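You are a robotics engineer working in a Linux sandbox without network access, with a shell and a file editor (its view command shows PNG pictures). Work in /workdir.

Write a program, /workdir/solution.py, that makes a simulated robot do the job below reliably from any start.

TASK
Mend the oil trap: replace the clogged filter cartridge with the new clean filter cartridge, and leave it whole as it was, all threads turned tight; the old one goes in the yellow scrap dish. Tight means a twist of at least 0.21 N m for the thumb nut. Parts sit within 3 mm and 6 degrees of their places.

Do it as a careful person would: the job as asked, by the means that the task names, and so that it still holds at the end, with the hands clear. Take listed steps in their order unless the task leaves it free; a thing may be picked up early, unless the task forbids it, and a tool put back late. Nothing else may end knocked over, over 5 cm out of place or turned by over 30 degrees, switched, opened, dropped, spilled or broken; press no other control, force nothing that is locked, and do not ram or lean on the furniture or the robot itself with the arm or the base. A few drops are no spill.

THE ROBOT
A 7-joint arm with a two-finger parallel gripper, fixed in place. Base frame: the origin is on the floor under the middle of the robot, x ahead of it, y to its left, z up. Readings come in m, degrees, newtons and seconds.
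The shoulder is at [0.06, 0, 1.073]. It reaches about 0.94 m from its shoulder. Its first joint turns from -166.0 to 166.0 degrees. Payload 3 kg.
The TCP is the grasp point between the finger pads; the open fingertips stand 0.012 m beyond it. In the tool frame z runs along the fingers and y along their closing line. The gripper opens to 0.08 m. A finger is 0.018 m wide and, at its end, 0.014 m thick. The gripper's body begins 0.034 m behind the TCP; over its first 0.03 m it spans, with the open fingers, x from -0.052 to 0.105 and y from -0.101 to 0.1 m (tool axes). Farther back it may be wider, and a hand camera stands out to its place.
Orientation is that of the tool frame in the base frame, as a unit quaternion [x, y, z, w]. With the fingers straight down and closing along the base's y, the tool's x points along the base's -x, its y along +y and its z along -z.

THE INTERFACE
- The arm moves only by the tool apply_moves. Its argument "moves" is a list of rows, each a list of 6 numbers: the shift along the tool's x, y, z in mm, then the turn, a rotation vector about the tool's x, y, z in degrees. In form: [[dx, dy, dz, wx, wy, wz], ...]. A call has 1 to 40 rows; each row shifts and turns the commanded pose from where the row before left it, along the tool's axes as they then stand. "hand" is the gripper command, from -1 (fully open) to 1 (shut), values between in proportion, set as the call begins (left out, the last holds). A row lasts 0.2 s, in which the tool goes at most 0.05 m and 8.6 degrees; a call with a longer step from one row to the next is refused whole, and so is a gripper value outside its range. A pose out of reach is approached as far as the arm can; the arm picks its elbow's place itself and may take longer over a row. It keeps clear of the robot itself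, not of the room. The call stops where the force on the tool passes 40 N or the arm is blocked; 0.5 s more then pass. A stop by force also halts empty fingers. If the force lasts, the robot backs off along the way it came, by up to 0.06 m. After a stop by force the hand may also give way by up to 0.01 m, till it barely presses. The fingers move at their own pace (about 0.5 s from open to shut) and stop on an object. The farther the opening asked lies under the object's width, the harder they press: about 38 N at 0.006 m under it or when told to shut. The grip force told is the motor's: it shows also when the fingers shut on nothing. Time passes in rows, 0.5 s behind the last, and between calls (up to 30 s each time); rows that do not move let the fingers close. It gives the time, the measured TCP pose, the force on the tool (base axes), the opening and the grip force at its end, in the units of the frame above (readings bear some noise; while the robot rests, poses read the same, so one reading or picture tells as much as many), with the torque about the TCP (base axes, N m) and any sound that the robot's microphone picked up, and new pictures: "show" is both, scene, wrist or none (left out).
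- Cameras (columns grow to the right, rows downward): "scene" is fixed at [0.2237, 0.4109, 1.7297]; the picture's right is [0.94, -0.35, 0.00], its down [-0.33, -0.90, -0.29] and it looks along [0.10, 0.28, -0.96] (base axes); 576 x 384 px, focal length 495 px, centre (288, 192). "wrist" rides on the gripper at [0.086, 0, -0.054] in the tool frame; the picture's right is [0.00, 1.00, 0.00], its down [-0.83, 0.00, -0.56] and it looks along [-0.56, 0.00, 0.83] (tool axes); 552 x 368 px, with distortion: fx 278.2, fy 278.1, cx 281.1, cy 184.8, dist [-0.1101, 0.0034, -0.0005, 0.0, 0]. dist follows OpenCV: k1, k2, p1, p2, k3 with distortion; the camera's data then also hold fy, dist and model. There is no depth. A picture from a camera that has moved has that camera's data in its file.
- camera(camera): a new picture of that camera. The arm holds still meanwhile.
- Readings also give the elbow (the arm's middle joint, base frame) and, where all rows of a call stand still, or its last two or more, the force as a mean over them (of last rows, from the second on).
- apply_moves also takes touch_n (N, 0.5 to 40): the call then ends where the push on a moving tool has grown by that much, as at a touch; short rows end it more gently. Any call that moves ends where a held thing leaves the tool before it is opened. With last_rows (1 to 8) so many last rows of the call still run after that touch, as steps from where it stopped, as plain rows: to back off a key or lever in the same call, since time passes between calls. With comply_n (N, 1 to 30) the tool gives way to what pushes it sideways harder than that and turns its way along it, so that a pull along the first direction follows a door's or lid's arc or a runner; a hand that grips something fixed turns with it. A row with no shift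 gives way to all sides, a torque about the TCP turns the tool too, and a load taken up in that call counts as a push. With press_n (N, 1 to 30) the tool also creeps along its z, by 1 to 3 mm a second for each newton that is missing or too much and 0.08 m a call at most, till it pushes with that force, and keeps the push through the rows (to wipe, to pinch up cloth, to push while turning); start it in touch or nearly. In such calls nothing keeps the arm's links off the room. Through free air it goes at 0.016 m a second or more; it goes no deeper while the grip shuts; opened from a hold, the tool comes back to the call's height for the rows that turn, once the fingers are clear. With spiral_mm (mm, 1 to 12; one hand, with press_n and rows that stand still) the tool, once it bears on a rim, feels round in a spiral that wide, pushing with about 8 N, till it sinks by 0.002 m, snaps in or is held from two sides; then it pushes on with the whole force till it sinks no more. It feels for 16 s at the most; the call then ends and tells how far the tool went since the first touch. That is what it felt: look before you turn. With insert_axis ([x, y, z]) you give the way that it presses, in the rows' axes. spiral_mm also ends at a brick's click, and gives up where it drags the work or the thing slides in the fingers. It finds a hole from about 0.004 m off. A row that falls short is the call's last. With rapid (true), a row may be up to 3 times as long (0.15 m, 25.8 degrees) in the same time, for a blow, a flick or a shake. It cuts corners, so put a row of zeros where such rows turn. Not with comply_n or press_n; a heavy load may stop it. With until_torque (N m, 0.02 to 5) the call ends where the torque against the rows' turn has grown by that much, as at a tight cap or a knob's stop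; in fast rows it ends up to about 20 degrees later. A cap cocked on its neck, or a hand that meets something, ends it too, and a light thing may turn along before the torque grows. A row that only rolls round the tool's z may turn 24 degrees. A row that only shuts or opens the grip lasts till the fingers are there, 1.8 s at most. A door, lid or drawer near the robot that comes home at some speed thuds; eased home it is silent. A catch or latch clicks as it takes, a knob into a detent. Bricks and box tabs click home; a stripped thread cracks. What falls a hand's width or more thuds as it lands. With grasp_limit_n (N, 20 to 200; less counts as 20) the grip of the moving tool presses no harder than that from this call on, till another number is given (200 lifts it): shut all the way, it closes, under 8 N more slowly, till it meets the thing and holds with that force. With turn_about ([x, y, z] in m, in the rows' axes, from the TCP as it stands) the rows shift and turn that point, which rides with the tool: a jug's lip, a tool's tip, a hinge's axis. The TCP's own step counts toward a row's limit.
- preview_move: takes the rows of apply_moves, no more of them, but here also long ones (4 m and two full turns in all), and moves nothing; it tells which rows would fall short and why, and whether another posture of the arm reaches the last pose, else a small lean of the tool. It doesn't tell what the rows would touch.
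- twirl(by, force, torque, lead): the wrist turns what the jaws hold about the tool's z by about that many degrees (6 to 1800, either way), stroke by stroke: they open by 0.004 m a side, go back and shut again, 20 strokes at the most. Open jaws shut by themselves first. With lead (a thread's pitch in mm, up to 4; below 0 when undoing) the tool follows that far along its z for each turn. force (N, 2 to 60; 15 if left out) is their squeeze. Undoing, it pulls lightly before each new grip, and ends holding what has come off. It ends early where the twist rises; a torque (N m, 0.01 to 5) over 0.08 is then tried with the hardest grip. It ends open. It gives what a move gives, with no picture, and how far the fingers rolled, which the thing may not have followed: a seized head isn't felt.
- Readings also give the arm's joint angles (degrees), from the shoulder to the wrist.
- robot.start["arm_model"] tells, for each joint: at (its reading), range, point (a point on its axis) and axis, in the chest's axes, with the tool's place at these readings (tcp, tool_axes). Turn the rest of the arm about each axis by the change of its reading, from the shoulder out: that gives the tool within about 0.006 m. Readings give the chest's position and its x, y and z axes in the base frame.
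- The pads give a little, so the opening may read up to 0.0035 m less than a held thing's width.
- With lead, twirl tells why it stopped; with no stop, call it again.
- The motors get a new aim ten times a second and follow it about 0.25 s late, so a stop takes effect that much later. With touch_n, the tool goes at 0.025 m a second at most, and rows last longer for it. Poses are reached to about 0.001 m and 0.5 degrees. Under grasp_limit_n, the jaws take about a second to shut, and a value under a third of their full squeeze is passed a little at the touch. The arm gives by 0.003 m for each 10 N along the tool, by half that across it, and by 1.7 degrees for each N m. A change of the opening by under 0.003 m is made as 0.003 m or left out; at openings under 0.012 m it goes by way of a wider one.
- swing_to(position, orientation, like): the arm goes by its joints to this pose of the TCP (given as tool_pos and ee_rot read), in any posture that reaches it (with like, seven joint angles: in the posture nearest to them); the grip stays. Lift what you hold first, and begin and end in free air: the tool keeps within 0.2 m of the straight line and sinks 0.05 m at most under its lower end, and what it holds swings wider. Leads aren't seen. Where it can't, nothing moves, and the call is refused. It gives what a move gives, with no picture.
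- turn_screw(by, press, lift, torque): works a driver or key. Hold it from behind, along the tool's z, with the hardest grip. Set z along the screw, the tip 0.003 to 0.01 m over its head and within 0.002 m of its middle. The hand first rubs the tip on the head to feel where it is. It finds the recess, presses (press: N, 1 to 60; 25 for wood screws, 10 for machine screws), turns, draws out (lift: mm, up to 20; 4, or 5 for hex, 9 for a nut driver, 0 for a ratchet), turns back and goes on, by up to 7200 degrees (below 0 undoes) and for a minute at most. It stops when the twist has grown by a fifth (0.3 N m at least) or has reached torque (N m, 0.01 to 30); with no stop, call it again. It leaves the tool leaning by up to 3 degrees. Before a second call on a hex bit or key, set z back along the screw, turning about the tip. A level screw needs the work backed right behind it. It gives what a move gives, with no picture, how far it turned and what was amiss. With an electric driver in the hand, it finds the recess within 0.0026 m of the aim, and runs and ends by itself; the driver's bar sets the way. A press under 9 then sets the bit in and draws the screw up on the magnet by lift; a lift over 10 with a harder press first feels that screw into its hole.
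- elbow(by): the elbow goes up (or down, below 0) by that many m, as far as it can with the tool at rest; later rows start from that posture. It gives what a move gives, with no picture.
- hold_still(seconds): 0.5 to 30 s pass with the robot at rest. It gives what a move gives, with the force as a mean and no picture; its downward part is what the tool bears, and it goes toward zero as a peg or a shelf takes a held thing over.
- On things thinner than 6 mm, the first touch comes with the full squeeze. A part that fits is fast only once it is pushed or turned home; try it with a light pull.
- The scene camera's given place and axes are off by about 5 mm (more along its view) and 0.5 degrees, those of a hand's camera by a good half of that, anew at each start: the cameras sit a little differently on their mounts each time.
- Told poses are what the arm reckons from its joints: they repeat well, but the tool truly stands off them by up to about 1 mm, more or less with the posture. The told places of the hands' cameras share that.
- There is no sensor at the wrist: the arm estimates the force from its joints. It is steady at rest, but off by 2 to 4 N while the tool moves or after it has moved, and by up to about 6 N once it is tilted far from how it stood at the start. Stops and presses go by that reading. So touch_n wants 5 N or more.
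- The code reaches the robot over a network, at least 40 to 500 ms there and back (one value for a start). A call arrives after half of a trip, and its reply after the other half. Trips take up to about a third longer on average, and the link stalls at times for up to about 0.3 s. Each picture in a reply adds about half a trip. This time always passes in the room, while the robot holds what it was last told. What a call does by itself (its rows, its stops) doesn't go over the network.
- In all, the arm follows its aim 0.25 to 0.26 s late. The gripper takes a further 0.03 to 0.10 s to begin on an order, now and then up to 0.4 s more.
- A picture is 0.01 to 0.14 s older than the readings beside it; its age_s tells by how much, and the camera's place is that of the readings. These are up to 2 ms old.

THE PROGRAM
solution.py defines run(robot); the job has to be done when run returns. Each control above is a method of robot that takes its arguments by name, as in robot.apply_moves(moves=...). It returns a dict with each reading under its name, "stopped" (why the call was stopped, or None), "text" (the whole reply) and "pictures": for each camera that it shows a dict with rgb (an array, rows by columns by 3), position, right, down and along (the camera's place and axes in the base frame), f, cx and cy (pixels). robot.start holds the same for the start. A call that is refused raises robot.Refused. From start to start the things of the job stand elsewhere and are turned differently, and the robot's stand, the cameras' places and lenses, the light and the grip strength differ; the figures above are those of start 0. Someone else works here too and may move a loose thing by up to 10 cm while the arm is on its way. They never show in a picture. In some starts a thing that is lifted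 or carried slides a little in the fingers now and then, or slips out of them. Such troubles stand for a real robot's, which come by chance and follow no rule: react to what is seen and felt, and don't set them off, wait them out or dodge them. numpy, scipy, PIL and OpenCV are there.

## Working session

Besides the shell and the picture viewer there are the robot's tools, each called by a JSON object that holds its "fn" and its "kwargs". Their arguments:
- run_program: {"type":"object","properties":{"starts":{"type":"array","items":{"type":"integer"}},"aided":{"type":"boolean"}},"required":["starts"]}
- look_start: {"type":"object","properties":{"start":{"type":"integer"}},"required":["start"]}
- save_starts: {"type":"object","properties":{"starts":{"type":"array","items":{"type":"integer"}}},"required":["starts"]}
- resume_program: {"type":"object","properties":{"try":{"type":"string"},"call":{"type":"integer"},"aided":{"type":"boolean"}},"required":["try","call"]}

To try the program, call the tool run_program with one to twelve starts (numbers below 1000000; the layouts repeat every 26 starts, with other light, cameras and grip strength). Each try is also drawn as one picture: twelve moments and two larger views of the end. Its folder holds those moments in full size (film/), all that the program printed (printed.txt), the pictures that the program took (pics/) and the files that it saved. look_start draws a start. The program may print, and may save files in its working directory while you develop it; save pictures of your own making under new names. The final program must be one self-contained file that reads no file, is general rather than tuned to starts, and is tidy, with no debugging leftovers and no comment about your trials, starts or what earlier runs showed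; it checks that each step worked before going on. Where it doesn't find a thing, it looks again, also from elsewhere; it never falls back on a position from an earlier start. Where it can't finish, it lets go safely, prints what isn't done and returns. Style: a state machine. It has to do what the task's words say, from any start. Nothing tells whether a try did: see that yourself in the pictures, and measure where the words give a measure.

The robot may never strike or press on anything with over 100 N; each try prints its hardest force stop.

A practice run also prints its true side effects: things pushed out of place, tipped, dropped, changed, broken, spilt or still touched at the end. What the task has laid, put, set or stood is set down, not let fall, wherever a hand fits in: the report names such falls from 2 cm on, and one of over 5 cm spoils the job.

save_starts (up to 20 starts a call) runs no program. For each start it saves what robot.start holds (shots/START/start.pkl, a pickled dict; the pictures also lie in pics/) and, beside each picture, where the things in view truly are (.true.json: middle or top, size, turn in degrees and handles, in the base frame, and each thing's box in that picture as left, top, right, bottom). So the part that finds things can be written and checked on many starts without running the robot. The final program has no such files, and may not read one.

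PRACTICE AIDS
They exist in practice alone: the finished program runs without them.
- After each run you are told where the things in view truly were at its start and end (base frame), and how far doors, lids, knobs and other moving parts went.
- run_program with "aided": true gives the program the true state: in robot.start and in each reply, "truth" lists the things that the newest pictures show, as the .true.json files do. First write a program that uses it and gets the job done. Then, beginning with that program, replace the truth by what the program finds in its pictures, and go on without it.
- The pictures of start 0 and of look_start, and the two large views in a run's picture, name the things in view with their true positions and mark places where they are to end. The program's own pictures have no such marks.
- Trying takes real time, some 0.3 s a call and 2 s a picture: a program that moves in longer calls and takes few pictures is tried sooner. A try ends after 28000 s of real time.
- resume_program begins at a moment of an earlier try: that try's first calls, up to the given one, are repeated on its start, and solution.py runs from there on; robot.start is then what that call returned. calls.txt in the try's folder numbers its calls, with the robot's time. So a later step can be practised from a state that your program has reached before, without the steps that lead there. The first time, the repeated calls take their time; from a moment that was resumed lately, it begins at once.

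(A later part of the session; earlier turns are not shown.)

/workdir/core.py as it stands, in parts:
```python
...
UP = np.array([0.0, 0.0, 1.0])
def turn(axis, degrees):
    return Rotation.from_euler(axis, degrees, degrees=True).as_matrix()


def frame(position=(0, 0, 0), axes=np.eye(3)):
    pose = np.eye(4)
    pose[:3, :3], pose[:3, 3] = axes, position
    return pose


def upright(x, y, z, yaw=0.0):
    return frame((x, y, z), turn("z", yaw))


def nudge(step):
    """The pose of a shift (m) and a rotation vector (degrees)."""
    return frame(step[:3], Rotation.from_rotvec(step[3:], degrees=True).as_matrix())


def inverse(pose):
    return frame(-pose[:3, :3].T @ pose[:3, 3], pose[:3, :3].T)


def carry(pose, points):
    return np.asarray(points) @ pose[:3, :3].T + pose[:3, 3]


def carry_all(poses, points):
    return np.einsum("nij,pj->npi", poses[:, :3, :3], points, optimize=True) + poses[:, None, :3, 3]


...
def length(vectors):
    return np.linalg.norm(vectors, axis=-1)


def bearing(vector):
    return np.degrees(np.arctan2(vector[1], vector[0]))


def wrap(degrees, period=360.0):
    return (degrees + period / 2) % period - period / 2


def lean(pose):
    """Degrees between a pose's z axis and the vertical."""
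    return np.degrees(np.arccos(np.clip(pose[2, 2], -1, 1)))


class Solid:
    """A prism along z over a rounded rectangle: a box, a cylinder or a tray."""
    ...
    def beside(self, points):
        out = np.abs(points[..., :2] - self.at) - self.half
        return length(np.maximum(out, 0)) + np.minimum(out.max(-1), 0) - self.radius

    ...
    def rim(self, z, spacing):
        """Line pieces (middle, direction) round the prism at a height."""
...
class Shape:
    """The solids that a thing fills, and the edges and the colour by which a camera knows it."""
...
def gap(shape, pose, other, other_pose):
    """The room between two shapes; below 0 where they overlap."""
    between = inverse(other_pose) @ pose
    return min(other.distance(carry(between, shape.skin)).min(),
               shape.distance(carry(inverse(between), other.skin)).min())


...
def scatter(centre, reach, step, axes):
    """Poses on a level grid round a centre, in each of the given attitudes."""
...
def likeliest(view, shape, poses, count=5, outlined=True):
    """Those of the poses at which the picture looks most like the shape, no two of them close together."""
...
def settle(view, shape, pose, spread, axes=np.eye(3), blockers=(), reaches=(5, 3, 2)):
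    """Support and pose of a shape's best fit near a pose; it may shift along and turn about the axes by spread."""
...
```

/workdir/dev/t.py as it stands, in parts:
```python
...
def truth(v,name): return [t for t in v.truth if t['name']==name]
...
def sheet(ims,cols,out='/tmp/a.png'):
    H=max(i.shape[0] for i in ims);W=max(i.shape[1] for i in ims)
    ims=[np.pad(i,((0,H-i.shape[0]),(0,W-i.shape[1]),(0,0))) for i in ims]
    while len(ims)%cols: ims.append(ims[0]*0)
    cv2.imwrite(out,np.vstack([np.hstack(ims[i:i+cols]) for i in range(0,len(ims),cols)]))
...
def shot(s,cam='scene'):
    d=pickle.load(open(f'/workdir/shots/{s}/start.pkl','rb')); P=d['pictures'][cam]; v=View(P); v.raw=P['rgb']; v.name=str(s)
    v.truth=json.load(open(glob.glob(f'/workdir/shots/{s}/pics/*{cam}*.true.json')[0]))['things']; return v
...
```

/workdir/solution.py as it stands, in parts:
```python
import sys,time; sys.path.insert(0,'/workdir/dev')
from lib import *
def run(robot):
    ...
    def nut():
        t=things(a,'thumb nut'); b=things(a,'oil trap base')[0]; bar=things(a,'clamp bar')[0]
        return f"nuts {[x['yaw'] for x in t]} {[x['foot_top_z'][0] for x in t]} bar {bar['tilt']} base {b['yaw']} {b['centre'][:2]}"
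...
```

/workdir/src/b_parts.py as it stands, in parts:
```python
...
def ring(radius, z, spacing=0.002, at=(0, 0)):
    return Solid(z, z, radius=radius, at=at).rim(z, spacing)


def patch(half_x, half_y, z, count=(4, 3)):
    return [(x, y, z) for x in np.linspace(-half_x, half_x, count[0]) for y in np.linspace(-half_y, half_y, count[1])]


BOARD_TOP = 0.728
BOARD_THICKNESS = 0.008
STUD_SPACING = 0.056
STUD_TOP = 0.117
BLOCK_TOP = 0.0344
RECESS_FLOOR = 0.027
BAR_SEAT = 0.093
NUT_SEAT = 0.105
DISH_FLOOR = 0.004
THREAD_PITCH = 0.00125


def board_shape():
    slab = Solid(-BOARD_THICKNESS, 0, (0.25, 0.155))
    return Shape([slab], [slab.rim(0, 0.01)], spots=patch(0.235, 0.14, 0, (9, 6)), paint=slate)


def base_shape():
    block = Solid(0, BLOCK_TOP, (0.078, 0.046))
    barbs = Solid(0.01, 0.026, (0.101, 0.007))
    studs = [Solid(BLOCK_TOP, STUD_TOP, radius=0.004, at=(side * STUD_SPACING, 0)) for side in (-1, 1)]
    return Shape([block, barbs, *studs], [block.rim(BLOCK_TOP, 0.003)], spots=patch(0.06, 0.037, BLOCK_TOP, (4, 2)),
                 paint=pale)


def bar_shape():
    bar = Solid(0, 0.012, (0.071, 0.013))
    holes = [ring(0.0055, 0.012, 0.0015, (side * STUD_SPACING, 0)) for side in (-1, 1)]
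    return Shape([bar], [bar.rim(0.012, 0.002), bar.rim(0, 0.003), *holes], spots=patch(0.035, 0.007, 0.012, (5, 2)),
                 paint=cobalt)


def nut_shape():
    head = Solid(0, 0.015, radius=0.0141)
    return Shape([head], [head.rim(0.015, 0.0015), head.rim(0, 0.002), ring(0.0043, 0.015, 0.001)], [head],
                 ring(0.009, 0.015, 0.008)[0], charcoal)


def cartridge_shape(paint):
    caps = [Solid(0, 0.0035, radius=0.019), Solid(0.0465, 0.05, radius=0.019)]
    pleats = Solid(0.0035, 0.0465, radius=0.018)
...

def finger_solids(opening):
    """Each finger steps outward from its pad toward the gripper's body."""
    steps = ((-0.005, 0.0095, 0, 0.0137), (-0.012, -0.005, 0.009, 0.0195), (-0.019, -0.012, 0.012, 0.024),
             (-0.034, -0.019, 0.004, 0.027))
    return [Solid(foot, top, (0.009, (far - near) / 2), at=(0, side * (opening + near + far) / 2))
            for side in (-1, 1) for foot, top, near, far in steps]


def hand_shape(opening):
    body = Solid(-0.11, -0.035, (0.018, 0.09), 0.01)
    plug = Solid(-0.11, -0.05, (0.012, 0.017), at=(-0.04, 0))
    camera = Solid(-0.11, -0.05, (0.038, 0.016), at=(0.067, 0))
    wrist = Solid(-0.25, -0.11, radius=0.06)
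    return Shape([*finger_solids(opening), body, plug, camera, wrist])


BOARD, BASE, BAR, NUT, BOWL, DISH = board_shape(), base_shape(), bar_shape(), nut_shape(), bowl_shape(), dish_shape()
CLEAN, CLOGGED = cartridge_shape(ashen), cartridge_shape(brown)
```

```bash
cd /workdir; python - <<'E'
p='src/b_parts.py'; s=open(p).read()
a=s.index('BOARD_TOP = 0.728'); b=s.index('def finger_solids')
s=s[:a]+'''BOARD_TOP = 0.728
BOARD_THICKNESS = 0.008
STUD_SPACING = 0.056
STUD_TOP = 0.117
BLOCK_TOP = 0.0344
RECESS_FLOOR = 0.027
BAR_SEAT = 0.093
NUT_SEAT = 0.105
THREAD_START = 0.112
THREAD_PITCH = 0.00125
DISH_FLOOR = 0.004
FINGERTIP = 0.012


def board_shape():
    slab = Solid(-BOARD_THICKNESS, 0, (0.25, 0.155))
    return Shape([slab], [slab.rim(0, 0.01)], spots=patch(0.235, 0.14, 0, (9, 6)), paint=slate)


def fixtures_shape():
    """The board's peg and the leaflet that leans behind it; the board's y points away from the robot."""
    peg = Solid(0, 0.006, radius=0.012, at=(0.162, -0.07))
    leaflet = [Solid(0, top, (0.25, 0.01), at=(0, y)) for y, top in ((0.2, 0.04), (0.225, 0.11), (0.255, 0.26))]
    return Shape([peg, *leaflet])


def base_shape():
    block = Solid(0, BLOCK_TOP, (0.078, 0.046))
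    barbs = Solid(0.01, 0.026, (0.101, 0.007))
    studs = [Solid(BLOCK_TOP, STUD_TOP, radius=0.004, at=(side * STUD_SPACING, 0)) for side in (-1, 1)]
    return Shape([block, barbs, *studs], [block.rim(BLOCK_TOP, 0.003)], spots=patch(0.06, 0.037, BLOCK_TOP, (4, 2)),
                 paint=pale)


def bar_shape():
    bar = Solid(0, 0.012, (0.071, 0.013))
    holes = [ring(0.0058, 0.012, 0.0015, (side * STUD_SPACING, 0)) for side in (-1, 1)]
    return Shape([bar], [bar.rim(0.012, 0.002), bar.rim(0, 0.003), *holes], spots=patch(0.035, 0.007, 0.012, (5, 2)),
                 paint=cobalt)


def nut_shape():
    head, hub = Solid(0.005, 0.015, radius=0.0141), Solid(0, 0.005, radius=0.008)
    return Shape([head, hub], [head.rim(0.015, 0.0015), head.rim(0.005, 0.002), ring(0.0045, 0.015, 0.001)], [head],
                 ring(0.009, 0.015, 0.008)[0], charcoal)


def cartridge_shape(paint):
    caps = [Solid(0, 0.0033, radius=0.0189), Solid(0.0467, 0.05, radius=0.0189)]
    pleats = Solid(0.0033, 0.0467, radius=0.0183)
    lines = [ring(0.0189, z) for z in (0, 0.0467, 0.05)] + [ring(0.0073, z) for z in (0, 0.05)]
    spots = np.vstack([ring(0.011, z, 0.02)[0] for z in (0.012, 0.03, 0.046)])
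    return Shape([*caps, pleats], lines, [pleats], spots, paint)


def bowl_shape():
    wall, crown = Solid(0, 0.0615, radius=0.029), Solid(0.0615, 0.066, radius=0.0255)
    return Shape([wall, crown], [wall.rim(0, 0.002), crown.rim(0.066, 0.002)], [wall], glass=True)


def dish_shape():
    tray = Solid(0, 0.024, (0.032, 0.047), 0.018)
    return Shape([tray], [tray.rim(0.024, 0.004)], spots=patch(0.025, 0.04, 0.016), paint=yellow)


'''+s[b:]
s=s.replace("steps = ((-0.005, 0.0095, 0, 0.0137)","steps = ((-0.005, FINGERTIP, 0, 0.0137)")
s=s.replace("CLEAN, CLOGGED = cartridge_shape(ashen), cartridge_shape(brown)","CLEAN, CLOGGED, FIXTURES = cartridge_shape(ashen), cartridge_shape(brown), fixtures_shape()")
open(p,'w').write(s)
E
cat > src/e_arm.py <<'E'


# ------------------------------------------------------------------- the arm

SHOULDER = np.array([0.06, 0.0, 1.073])
DOWN = np.diag([-1.0, 1.0, -1.0])
STILL = [0.0] * 6
FULL_OPENING = 0.08
ROLL_RANGE = (-90, 180)  # headings that the last joint can hold, counted from the arm's own bearing


class Trouble(Exception):
    """A step did not work out."""


def tool_axes(heading, pitch=0.0):
    """The tool pointing down with its camera looking along a heading; pitch raises the camera."""
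    return turn("z", heading) @ DOWN @ turn("y", pitch)


def azimuth(point):
    return bearing(point - SHOULDER)


def radius(points):
    return length((points - SHOULDER)[..., :2])


def roll_of(tool):
    middle = np.mean(ROLL_RANGE)
    return middle + wrap(bearing(tool[:3, 1]) - 90 - azimuth(tool[:3, 3]) - middle)


def overreach(tool):
    """How far a pose of the tool lies beyond the stretched arm."""
    shoulder = carry(inverse(tool), SHOULDER)
    return np.hypot(shoulder[2] + 0.207, length(shoulder[:2]) - 0.088) - 0.712


def drawn_in(tool):
    """The pose itself, or the next one toward the robot that is in reach."""
    return frame(-max(0, overreach(tool)) * 1.1 * turn("z", azimuth(tool[:3, 3]))[:, 0]) @ tool


def in_reach(tool):
    return overreach(tool) <= 0 and ROLL_RANGE[0] <= roll_of(tool) <= ROLL_RANGE[1]


def row_between(pose, other):
    step = inverse(pose) @ other
    return [*map(float, step[:3, 3] * 1000), *map(float, Rotation.from_matrix(step[:3, :3]).as_rotvec(degrees=True))]


def apart(pose, other):
    """The distance and the angle between two poses."""
    row = np.array(row_between(pose, other))
    return length(row[:3]) / 1000, length(row[3:])


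def rows_between(start, goal, step):
    """Rows along a straight line, turning the way round that the last joint allows."""
    begin, end = (azimuth(pose[:3, 3]) + roll_of(pose) for pose in (start, goal))
    end = begin + wrap(end - begin) if apart(start, goal)[1] < 20 else end
    tilt = turn("z", -begin) @ start[:3, :3]
    swing = Rotation.from_matrix(tilt.T @ turn("z", -end) @ goal[:3, :3]).as_rotvec(degrees=True)
    shift = (goal - start)[:3, 3]
    count = int(max(length(shift) / step, (abs(end - begin) + length(swing)) / 8)) + 1
    poses = [frame(start[:3, 3] + share * shift, turn("z", begin + share * (end - begin)) @ tilt)
             @ nudge(np.r_[0, 0, 0, share * swing]) for share in np.arange(1, count) / count]
    poses = [start, *(map(drawn_in, poses) if step > 0.01 else poses), goal]
    return [row_between(*pair) for pair in zip(poses, poses[1:])]


class Arm:
    """The moves of the arm and the gripper; aim is the commanded pose and pose the measured one."""

    def __init__(self, robot):
        self.robot = robot
        self.note(robot.start)
        self.aim = self.pose

    def note(self, reading):
        self.reading = reading
        self.pose = frame(reading["tool_pos"], Rotation.from_quat(reading["ee_rot"]).as_matrix())
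        self.width = reading["width"]

    def send(self, rows, **options):
        """Runs the rows; tells whether none of them was stopped."""
        for first in range(0, len(rows), 40):
            self.note(self.robot.apply_moves(moves=rows[first:first + 40], **options))
            if self.reading["stopped"] or "press_n" in options:
                self.aim = self.pose
                return not self.reading["stopped"]
        for row in rows:
            self.aim = self.aim @ nudge(np.r_[np.array(row[:3]) / 1000, row[3:]])
        return True

    def rows_through(self, poses, step):
        """Rows from the aim through the poses, with a pause at each corner."""
        rows = []
        for start, goal in zip([self.aim, *poses], poses):
            rows += [STILL] * 2 * bool(rows) + rows_between(start, goal, step)
        return rows

    def can_go(self, *poses):
        rows = [row for start, goal in zip([self.aim, *poses], poses) for row in rows_between(start, goal, 0.04)]
        joined = [row_between(np.eye(4), np.linalg.multi_dot([np.eye(4)] + [
            nudge(np.r_[np.array(row[:3]) / 1000, row[3:]]) for row in rows[first:first + 4]]))
                  for first in range(0, len(rows), 4)]
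        return "would fall short" not in self.robot.preview_move(moves=joined)["text"]

    def go(self, *poses, step=0.035):
        """Goes through free air, and makes up for any drift of the aim."""
        free = self.send(self.rows_through(poses, step))
        distance, angle = apart(self.pose, poses[-1])
        if free and (distance > 0.001 or angle > 0.6):
            self.aim = self.pose
            free = self.send(self.rows_through(poses[-1:], 0.01))
        if not free or apart(self.pose, poses[-1])[0] > 0.004:
            self.aim = self.pose
            raise Trouble(f"the arm did not get where it was sent ({self.reading['stopped'] or 'out of reach'})")

    def feel(self, goal, force=7, slow=0.0):
        """Goes until something is touched, the last stretch slowly; tells whether it was."""
        for _ in range(3):
            shift = (self.aim - goal)[:3, 3]
            near = frame(shift * min(1.0, slow / max(length(shift), 1e-9))) @ goal
            if not self.send(rows_between(self.aim, near, 0.005) + rows_between(near, goal, 0.002), touch_n=force):
                return True
            if apart(self.pose, goal)[0] < 0.006:
                return False
            self.aim = self.pose
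        return True

    def fingers(self, opening, squeeze=200, then=()):
        """Sets the opening, waits for the fingers, and then runs the rows."""
        return self.send([STILL, *then], hand=1 - 2 * opening / FULL_OPENING, grasp_limit_n=squeeze)

    def rolling(self, degrees, rise=0.0):
        """Rows that turn the tool about its own axis, anticlockwise from above, and raise it."""
        count = int(abs(degrees) / 24.001) + 1
        return [[0.0, 0.0, float(-rise * 1000 / count), 0.0, 0.0, float(-degrees / count)]] * count
E
cat > src/f_bench.py <<'E'


# ----------------------------------------------------------------- the bench

HAND_ROOM = 0.005  # the least room that a planned pose leaves round the hand
LYING = turn("y", 90)
STAND_UP_PITCH = -28.0


class Thing:
    """A thing of the job. It rests on the bench, sits on the trap or is in the hand."""

    def __init__(self, name, shape, width=0.0, grip_height=0.0, seat=None):
        self.name, self.shape, self.width, self.grip_height = name, shape, width, grip_height
        self.seat = None if seat is None else frame(seat)
        self.holder, self.local = None, None
        self.opening = min(FULL_OPENING, width + 0.019)

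    @property
    def pose(self):
        return self.local if self.holder is None else self.holder.pose @ self.local

    @property
    def middle(self):
        return carry(self.pose, self.shape.middle)

    @property
    def lying(self):
        return lean(self.pose) > 45

    def put(self, pose, holder=None):
        self.holder, self.local = holder, pose if holder is None else inverse(holder.pose) @ pose

    def is_part_of(self, thing):
        return thing is self or thing is self.holder


class Bench:
    """What is known of the things, and the choice of grips and places that this allows."""

    def __init__(self):
        self.board = Thing("board", BOARD)
        self.dish = Thing("scrap dish", DISH)
        self.trap = Thing("oil trap", BASE, 0.026, BAR_SEAT + 0.0135)
        self.clean = Thing("clean cartridge", CLEAN, 0.038, 0.041, UP * RECESS_FLOOR)
        self.clogged = Thing("clogged cartridge", CLOGGED, 0.038, 0.041, UP * RECESS_FLOOR)
        self.bowl = Thing("bowl", BOWL, 0.058, 0.049, UP * RECESS_FLOOR)
        self.bar = Thing("clamp bar", BAR, 0.026, 0.0135, UP * BAR_SEAT)
        self.nuts = [Thing(name, NUT, 0.028, 0.0145, (side * STUD_SPACING, 0, NUT_SEAT))
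                     for name, side in (("first thumb nut", -1), ("second thumb nut", 1))]
        for part in (self.clogged, self.bowl, self.bar, *self.nuts):
            part.holder, part.local = self.trap, part.seat
        self.things = [self.dish, self.trap, self.clean, self.clogged, self.bowl, self.bar, *self.nuts]

    def others(self, thing):
        """The shapes and poses of all known things but this one and its parts."""
        return [(other.shape, other.pose) for other in self.things
                if not other.is_part_of(thing) and (other.holder or other).local is not None]

    def obstacles(self, thing):
        return self.others(thing) + [(FIXTURES, self.board.pose)]

    def inside(self, thing, points):
        """How far inside a thing's footprint the points lie."""
        return -thing.shape.solids[0].beside(carry(inverse(thing.pose), points))

    def floor(self, points):
        return BOARD_TOP - BOARD_THICKNESS * (self.inside(self.board, points) < -0.008)

    def room(self, thing, tool):
        """The room round the open hand at a thing, counted up to 2 cm."""
        hand = hand_shape(thing.opening)
        skin = carry(tool, hand.skin)
        lowest = skin[:, 2].min()
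        behind_tips = skin[hand.skin[:, 2] < -0.03]
        gaps = [gap(hand, tool, shape, pose) for shape, pose in self.obstacles(thing)
                if carry(pose, shape.skin)[:, 2].max() > lowest]
        return min(0.02, (behind_tips[:, 2] - self.floor(behind_tips)).min(), *gaps)

    def roomiest(self, thing, tools, roll):
        """Those poses of the tool that are in reach and leave room, the best first."""
        rated = [(self.room(thing, tool), tool) for tool in tools if in_reach(tool)]
        rated.sort(key=lambda pair: abs(roll_of(pair[1]) - roll) * 2e-5 - pair[0])
        return [tool for room, tool in rated if room >= HAND_ROOM]

    def grip(self, thing, heading, pitch):
        """The tool's pose for gripping a thing; a lying one is taken nearer its top end."""
        if thing.lying:
            return frame(carry(thing.pose, thing.shape.middle + 0.008 * UP), tool_axes(heading, pitch))
        height = thing.grip_height + 0.009 * abs(np.sin(np.radians(pitch)))
        return frame(thing.pose[:3, 3] + height * UP, tool_axes(heading, pitch))

    def grips(self, thing):
        """The grips that a thing allows where it is, the most upright first."""
        if thing.lying or not thing.shape.round:
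            headings = bearing(thing.pose[:3, 2 if thing.lying else 0]) + np.array([0, 180])
        else:
            headings = azimuth(thing.middle) + np.arange(ROLL_RANGE[0] + 5, ROLL_RANGE[1], 10)
        for pitch in (0, 10, 20, 30, 40)[:2 if thing.shape.height < 0.02 or thing is self.trap else 5]:
            yield from self.roomiest(thing, [self.grip(thing, heading, way)
                                             for heading in headings for way in {pitch, -pitch}], 45)

    def standing_grip(self, thing):
        """The grip, if there is one, from which a quarter turn of the hand stands a lying thing up."""
        return self.roomiest(thing, [self.grip(thing, bearing(-thing.pose[:3, 2]), STAND_UP_PITCH)], 45)

    def holds(self, thing, held, goal, roll=45):
        """The tool's poses that bring a thing, held so, to a goal; the best first."""
        tool = goal @ inverse(held)
        spins = [0, 180]
        if thing.shape.round and lean(goal) < 45:
            spins = roll - roll_of(tool) + np.arange(0, 360, 10)
        return self.roomiest(thing, [goal @ frame(axes=turn("z", spin)) @ inverse(held) for spin in spins
                                     if spin == 0 or lean(goal) < 45 and thing is not self.trap], roll)

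    def places(self, thing, lying=False, taken=()):
        """Free places on the board for a thing, the roomiest first, with its room at each."""
        shape = thing.shape
        attitudes = [turn("z", yaw) @ (LYING if lying else np.eye(3))
                     for yaw in range(0, 360 if lying else 1 if shape.round else 180, 15)]
        places = scatter(self.board.pose[:3, 3], 0.28, 0.01, attitudes)
        places = places[(self.inside(self.board, places[:, :3, 3]) > 0.02) & (radius(places[:, :3, 3]) < 0.78)]
        if lying:
            places = frame(UP * shape.span) @ places @ frame(-shape.middle)
        outline = carry_all(places, shape.skin[::3])
        room = np.minimum(0.05, self.inside(self.board, outline).min(1) * 3)
        for other, pose in [*self.obstacles(thing), *taken]:
            points = carry(inverse(pose), outline)
            if lean(pose) > 45:
                room = np.minimum(room, other.distance(points).min(1))
            else:
                room = np.minimum(room, np.min([solid.beside(points).min(1) for solid in other.solids], 0))
        cost = 0.01 * length((places - self.trap.pose)[:, :2, 3]) + 0.1 * np.maximum(radius(places[:, :3, 3]) - 0.74, 0)
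        return [(places[index], room[index]) for index in np.argsort(cost - room) if room[index] > 0.012]

    def parking(self, thing, lying=False):
        """Places and poses of the tool for a held thing that leave room for the parts still to come off."""
        taken = []
        for part in (self.bar, self.bowl):
            if part.holder is self.trap:
                taken += [(part.shape, place) for place, _ in self.places(part, taken=taken)[:1]]
        holder, held = thing.holder, thing.local
        for place, _ in (self.places(thing, lying, taken)[:600:3] + self.places(thing, lying)[::5])[:400]:
            tools = self.holds(thing, held, place, roll_of(holder.pose))
            if tools:
                thing.put(place)
                usable = not lying or self.standing_grip(thing)
                if usable and self.clean.holder is None and self.clean.local is not None:
                    usable = next(self.grips(self.clean), None) is not None
                thing.holder, thing.local = holder, held
                if usable:
                    yield place, tools[0]

    def dish_places(self):
        """Places for a cartridge on the dish's floor, from its middle toward the robot."""
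        inward = -turn("z", azimuth(self.dish.middle))[:, 0]
        feet = self.dish.pose[:3, 3] + DISH_FLOOR * UP + np.outer([0, 0.01, 0.02, 0.03], inward)
        return [frame(foot) for foot in feet if self.inside(self.dish, foot) > 0.032]

    def stud_reach(self, pose):
        return radius(carry(pose, [nut.seat[:3, 3] for nut in self.nuts])).max()

    def trap_place(self, held):
        """The nearest place for the trap, with a free way to it, at which both nuts are well in reach."""
        here = self.trap.pose
        places = scatter(here[:3, 3], 0.16, 0.01, [here[:3, :3] @ turn("z", yaw) for yaw in range(-40, 41, 10)])
        effort = length((places - here)[:, :3, 3]) + 0.0007 * np.abs(wrap(bearing(places[:, :3, 0].T) - bearing(here[:3, 0])))
        obstacles = self.others(self.trap)
        start_room = min(0.02, *(gap(BASE, here, *obstacle) for obstacle in obstacles)) - 0.003
        for place in places[np.argsort(effort)]:
            if self.stud_reach(place) > 0.775 or self.inside(self.board, carry(place, BASE.solids[0].rim(0, 0.02)[0])).min() < 0.005:
                continue
            step = np.array(row_between(here, place)) / (1000, 1000, 1000, 1, 1, 1)
            if in_reach(place @ inverse(held)) and all(gap(BASE, place, *obstacle) > 0.02 for obstacle in self.obstacles(self.trap)) \
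                    and all(gap(BASE, here @ nudge(step * share), *obstacle) > start_room
                            for obstacle in obstacles for share in (0.25, 0.5, 0.75)):
                return place
        return None
E
cat > /tmp/plan.py <<'E'
import sys; sys.path.insert(0,'/workdir/dev')
from t import *
class Hand: pose=np.eye(4)
def boardof(v):
    ray=v.pose[:3,2]; c=v.pose[:3,3]+ray*(BOARD_TOP-v.pose[2,3])/ray[2]
    rough=likeliest(v,BOARD,scatter(c,0.6,0.02,[turn('z',a) for a in range(0,180,6)]),3,False)
    cands=[p for r in rough for p in likeliest(v,BOARD,scatter(r[:3,3],0.036,0.004,[r[:3,:3]@turn('z',a) for a in range(-8,9)]),1)]
    B=max((settle(v,BOARD,c,(.01,.01,0,0,0,3)) for c in cands),key=lambda r:r[0])[1]
    return B@frame(axes=turn('z',180)) if B[:2,1]@B[:2,3]<0 else B
ims=[]
for s in map(int,sys.argv[1:]) if sys.argv[1:] else range(26):
    v=shot(s); b=Bench(); t0=time.time(); B=boardof(v)
    t=truth(v,'oil trap base')[0]; T=upright(*t['centre'][:2],BOARD_TOP,t['yaw']); off=T[:3,3]-settle(v,BASE,likeliest(v,BASE,scatter(T[:3,3],0.03,0.003,[T[:3,:3]]))[0],(.01,.01,0,0,0,3))[1][:3,3]
    b.board.put(frame(off)@B); b.trap.put(T)
    d=truth(v,'yellow scrap dish')[0]; b.dish.put(upright(*d['top'][:2],BOARD_TOP,d['yaw']))
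    c=truth(v,'clean filter cartridge')[0]; b.clean.put(frame(c['centre'],turn('z',-4)@LYING)@frame(-CLEAN.middle) if c['tilt']>45 else upright(*c['centre'][:2],BOARD_TOP))
    H=Hand(); out=[]
    desc=lambda th,g:'r%d p%d room%d'%(roll_of(g),round(np.degrees(np.arcsin(g[2,0]))),1e3*b.room(th,g))
    def pick(th,g): H.pose=g; th.put(th.pose,H)
    def park(th,lying=False):
        p,tool=next(b.parking(th,lying)); out.append(f'{th.name[:5]}:{desc(th,tool)}'); th.put(p)
    try:
        if b.clean.lying:
            if not b.standing_grip(b.clean): g=next(b.grips(b.clean)); out.append('ly '+desc(b.clean,g)); pick(b.clean,g); park(b.clean,True)
            pick(b.clean,b.standing_grip(b.clean)[0]); park(b.clean)
        if b.stud_reach(b.trap.pose)>0.797:
            g=next(b.grips(b.trap)); p=b.trap_place(inverse(g)@b.trap.pose); out.append('TRAP %s %d %d'%(desc(b.trap,g),1e3*apart(p,T)[0],apart(p,T)[1])); b.trap.put(p)
        for th in (*b.nuts,b.bar,b.bowl):
            g=next(b.grips(th)) if th.shape is not NUT else b.grip(th,azimuth(th.middle)+45,0); pick(th,g); park(th)
        g,tool=next((g,tl[0]) for g in b.grips(b.clogged) for p in b.dish_places() for tl in [[x for x in b.holds(b.clogged,inverse(g)@b.clogged.pose,p)]] if tl)
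        out.append('old '+desc(b.clogged,g)+'>'+desc(b.clogged,tool)); b.clogged.put(b.dish_places()[0])
        g,tool=next((g,tl[0]) for g in b.grips(b.clean) for tl in [b.holds(b.clean,inverse(g)@b.clean.pose,b.trap.pose@b.clean.seat)] if tl)
        out.append('new '+desc(b.clean,g)+'>'+desc(b.clean,tool))
    except Exception as e: out.append('FAIL '+repr(e))
    print(s,'%.1fs'%(time.time()-t0),' | '.join(out))
    im=np.full((220,330,3),255,np.uint8); I=inverse(b.board.pose)
    for sh,p in b.obstacles(b.board)+[(BOARD,b.board.pose)]:
        for q in carry(I@p,sh.skin): cv2.circle(im,(int(165+q[0]*500),int(110-q[1]*500)),1,(0,0,0) if sh in(BOARD,FIXTURES) else (200,0,0) if sh is not CLEAN else (0,150,0),-1)
    q=carry(I,SHOULDER); cv2.circle(im,(int(165+q[0]*500),int(110-q[1]*500)),int(.785*500),(0,0,255),1); cv2.putText(im,str(s),(3,15),0,0.6,(0,0,255),2); ims.append(im)
sheet(ims,5)
E
python /tmp/plan.py
```

```text
0 1.0s ly r127 p20 room20 | FAIL AttributeError("'Hand' object has no attribute 'local'")Traceback (most recent call last):
  File "/tmp/plan.py", line 37, in <module>
    for sh,p in b.obstacles(b.board)+[(BOARD,b.board.pose)]:
                ~~~~~~~~~~~^^^^^^^^^
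  File "/workdir/core.py", line 700, in obstacles
    return self.others(thing) + [(FIXTURES, self.board.pose)]
           ~~~~~~~~~~~^^^^^^^
  File "/workdir/core.py", line 697, in others
    if not other.is_part_of(thing) and (other.holder or other).local is not None]
                                       ^^^^^^^^^^^^^^^^^^^^^^^^^^^^^
AttributeError: 'Hand' object has no attribute 'local'
```

```bash
cd /workdir; python - <<'E'
p='src/f_bench.py'; s=open(p).read()
s=s.replace('''        return self.local if self.holder is None else self.holder.pose @ self.local
''','''        """None as long as the thing has not been seen."""
        if self.holder is None:
            return self.local
        return None if self.holder.pose is None else self.holder.pose @ self.local
''')
s=s.replace("(other.holder or other).local is not None]","other.pose is not None]")
open(p,'w').write(s)
E
python /tmp/plan.py
```

```text
0 12.2s ly r127 p20 room20 | clean:r31 p20 room6 | clean:r-78 p62 room10 | first:r75 p0 room20 | secon:r45 p0 room15 | clamp:r161 p0 room5 | bowl:r-14 p0 room20 | old r-14 p0 room11>r45 p0 room20 | new r45 p0 room20>r-14 p0 room11
1 9.4s first:r45 p0 room20 | secon:r45 p0 room20 | clamp:r34 p0 room11 | bowl:r125 p0 room20 | old r95 p0 room11>r35 p0 room20 | new r35 p0 room20>r95 p0 room11
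2 10.6s first:r165 p0 room8 | secon:r45 p0 room20 | clamp:r3 p0 room14 | bowl:r75 p0 room20 | old r65 p0 room11>r45 p0 room20 | FAIL StopIteration()
3 8.5s first:r45 p0 room20 | secon:r94 p0 room19 | clamp:r90 p0 room16 | bowl:r75 p0 room20 | old r75 p0 room11>r55 p0 room20 | new r45 p0 room20>r75 p0 room11
4 20.5s TRAP r-19 p-10 room20 82 0 | first:r45 p0 room20 | secon:r-84 p0 room15 | clamp:r-66 p0 room7 | bowl:r145 p0 room20 | old r125 p0 room12>r45 p0 room20 | FAIL StopIteration()
5 8.5s TRAP r104 p0 room20 44 0 | first:r54 p0 room20 | secon:r45 p0 room14 | clamp:r128 p0 room20 | bowl:r65 p0 room20 | old r65 p0 room12>r45 p0 room20 | new r105 p0 room17>r65 p0 room12
6 9.4s first:r45 p0 room15 | secon:r25 p0 room18 | clamp:r111 p0 room20 | bowl:r94 p0 room20 | old r95 p0 room11>r45 p0 room20 | new r75 p0 room20>r95 p0 room11
7 12.0s first:r54 p0 room17 | secon:r85 p0 room20 | clamp:r165 p0 room8 | bowl:r85 p0 room20 | old r85 p0 room11>r45 p0 room20 | FAIL StopIteration()
8 8.9s first:r-25 p0 room15 | secon:r15 p0 room9 | clamp:r55 p0 room15 | bowl:r95 p0 room20 | old r95 p0 room12>r45 p0 room20 | new r15 p0 room20>r95 p0 room12
9 5.7s TRAP r111 p0 room20 78 40 | first:r55 p0 room20 | secon:r24 p0 room20 | FAIL StopIteration()
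10 8.5s TRAP r-42 p0 room20 28 40 | first:r44 p0 room20 | secon:r85 p0 room20 | clamp:r126 p0 room20 | bowl:r-44 p0 room20 | old r-45 p0 room11>r45 p0 room20 | new r85 p0 room19>r135 p0 room11
11 11.3s first:r75 p0 room15 | secon:r165 p0 room15 | clamp:r140 p0 room12 | bowl:r65 p0 room20 | old r65 p0 room11>r45 p0 room20 | FAIL StopIteration()
12 9.4s first:r45 p0 room20 | secon:r75 p0 room20 | clamp:r178 p0 room20 | bowl:r-14 p0 room20 | old r-15 p0 room11>r45 p0 room20 | new r45 p0 room20>r-15 p0 room11
13 7.8s first:r45 p0 room20 | secon:r44 p0 room20 | clamp:r116 p0 room6 | bowl:r-25 p0 room20 | old r-25 p0 room11>r45 p0 room20 | new r54 p0 room20>r-25 p0 room11
14 7.9s TRAP r131 p0 room20 28 40 | first:r35 p0 room20 | secon:r85 p0 room19 | clamp:r138 p0 room20 | bowl:r55 p0 room20 | old r55 p0 room11>r45 p0 room20 | new r44 p0 room20>r55 p0 room11
15 10.0s first:r45 p0 room20 | secon:r54 p0 room20 | clamp:r74 p0 room12 | bowl:r65 p0 room20 | old r65 p0 room10>r45 p0 room20 | new r75 p0 room19>r65 p0 room10
16 8.5s first:r95 p0 room20 | secon:r45 p0 room20 | clamp:r53 p0 room14 | bowl:r-25 p0 room20 | old r-25 p0 room11>r45 p0 room20 | new r44 p0 room20>r-25 p0 room11
17 8.3s TRAP r-41 p0 room20 14 29 | first:r25 p0 room20 | secon:r65 p0 room20 | clamp:r74 p0 room17 | bowl:r-25 p0 room20 | old r-35 p0 room12>r45 p0 room20 | new r45 p0 room20>r-35 p0 room12
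18 7.6s first:r114 p0 room19 | secon:r5 p0 room13 | clamp:r62 p0 room14 | bowl:r65 p0 room20 | old r45 p10 room6>r175 p10 room18 | new r45 p-10 room20>r45 p-10 room6
19 10.8s first:r45 p0 room20 | secon:r-84 p0 room11 | clamp:r-58 p0 room10 | bowl:r125 p0 room20 | old r115 p0 room11>r45 p0 room20 | FAIL StopIteration()
20 9.2s TRAP r134 p0 room20 10 40 | first:r55 p0 room11 | secon:r24 p0 room20 | clamp:r2 p0 room20 | bowl:r55 p0 room20 | old r55 p0 room10>r45 p0 room20 | new r45 p0 room20>r55 p0 room10
21 9.4s first:r25 p0 room20 | secon:r44 p0 room20 | clamp:r-57 p0 room8 | bowl:r-24 p0 room20 | old r-5 p0 room11>r45 p0 room20 | new r45 p0 room20>r-5 p0 room11
22 7.7s first:r45 p0 room20 | secon:r25 p0 room20 | clamp:r131 p0 room20 | bowl:r75 p0 room20 | old r85 p-10 room7>r65 p-10 room20 | FAIL StopIteration()
23 9.3s first:r25 p0 room20 | secon:r55 p0 room20 | clamp:r134 p0 room9 | bowl:r75 p0 room20 | old r75 p0 room12>r44 p0 room20 | new r45 p0 room20>r75 p0 room12
24 8.5s first:r44 p0 room20 | secon:r-5 p0 room16 | clamp:r118 p0 room12 | bowl:r45 p0 room20 | old r45 p0 room10>r44 p0 room20 | new r45 p0 room20>r45 p0 room10
25 9.1s first:r55 p0 room20 | secon:r105 p0 room20 | clamp:r-43 p0 room20 | bowl:r95 p0 room20 | old r105 p0 room12>r45 p0 room20 | new r45 p0 room20>r105 p0 room12
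```

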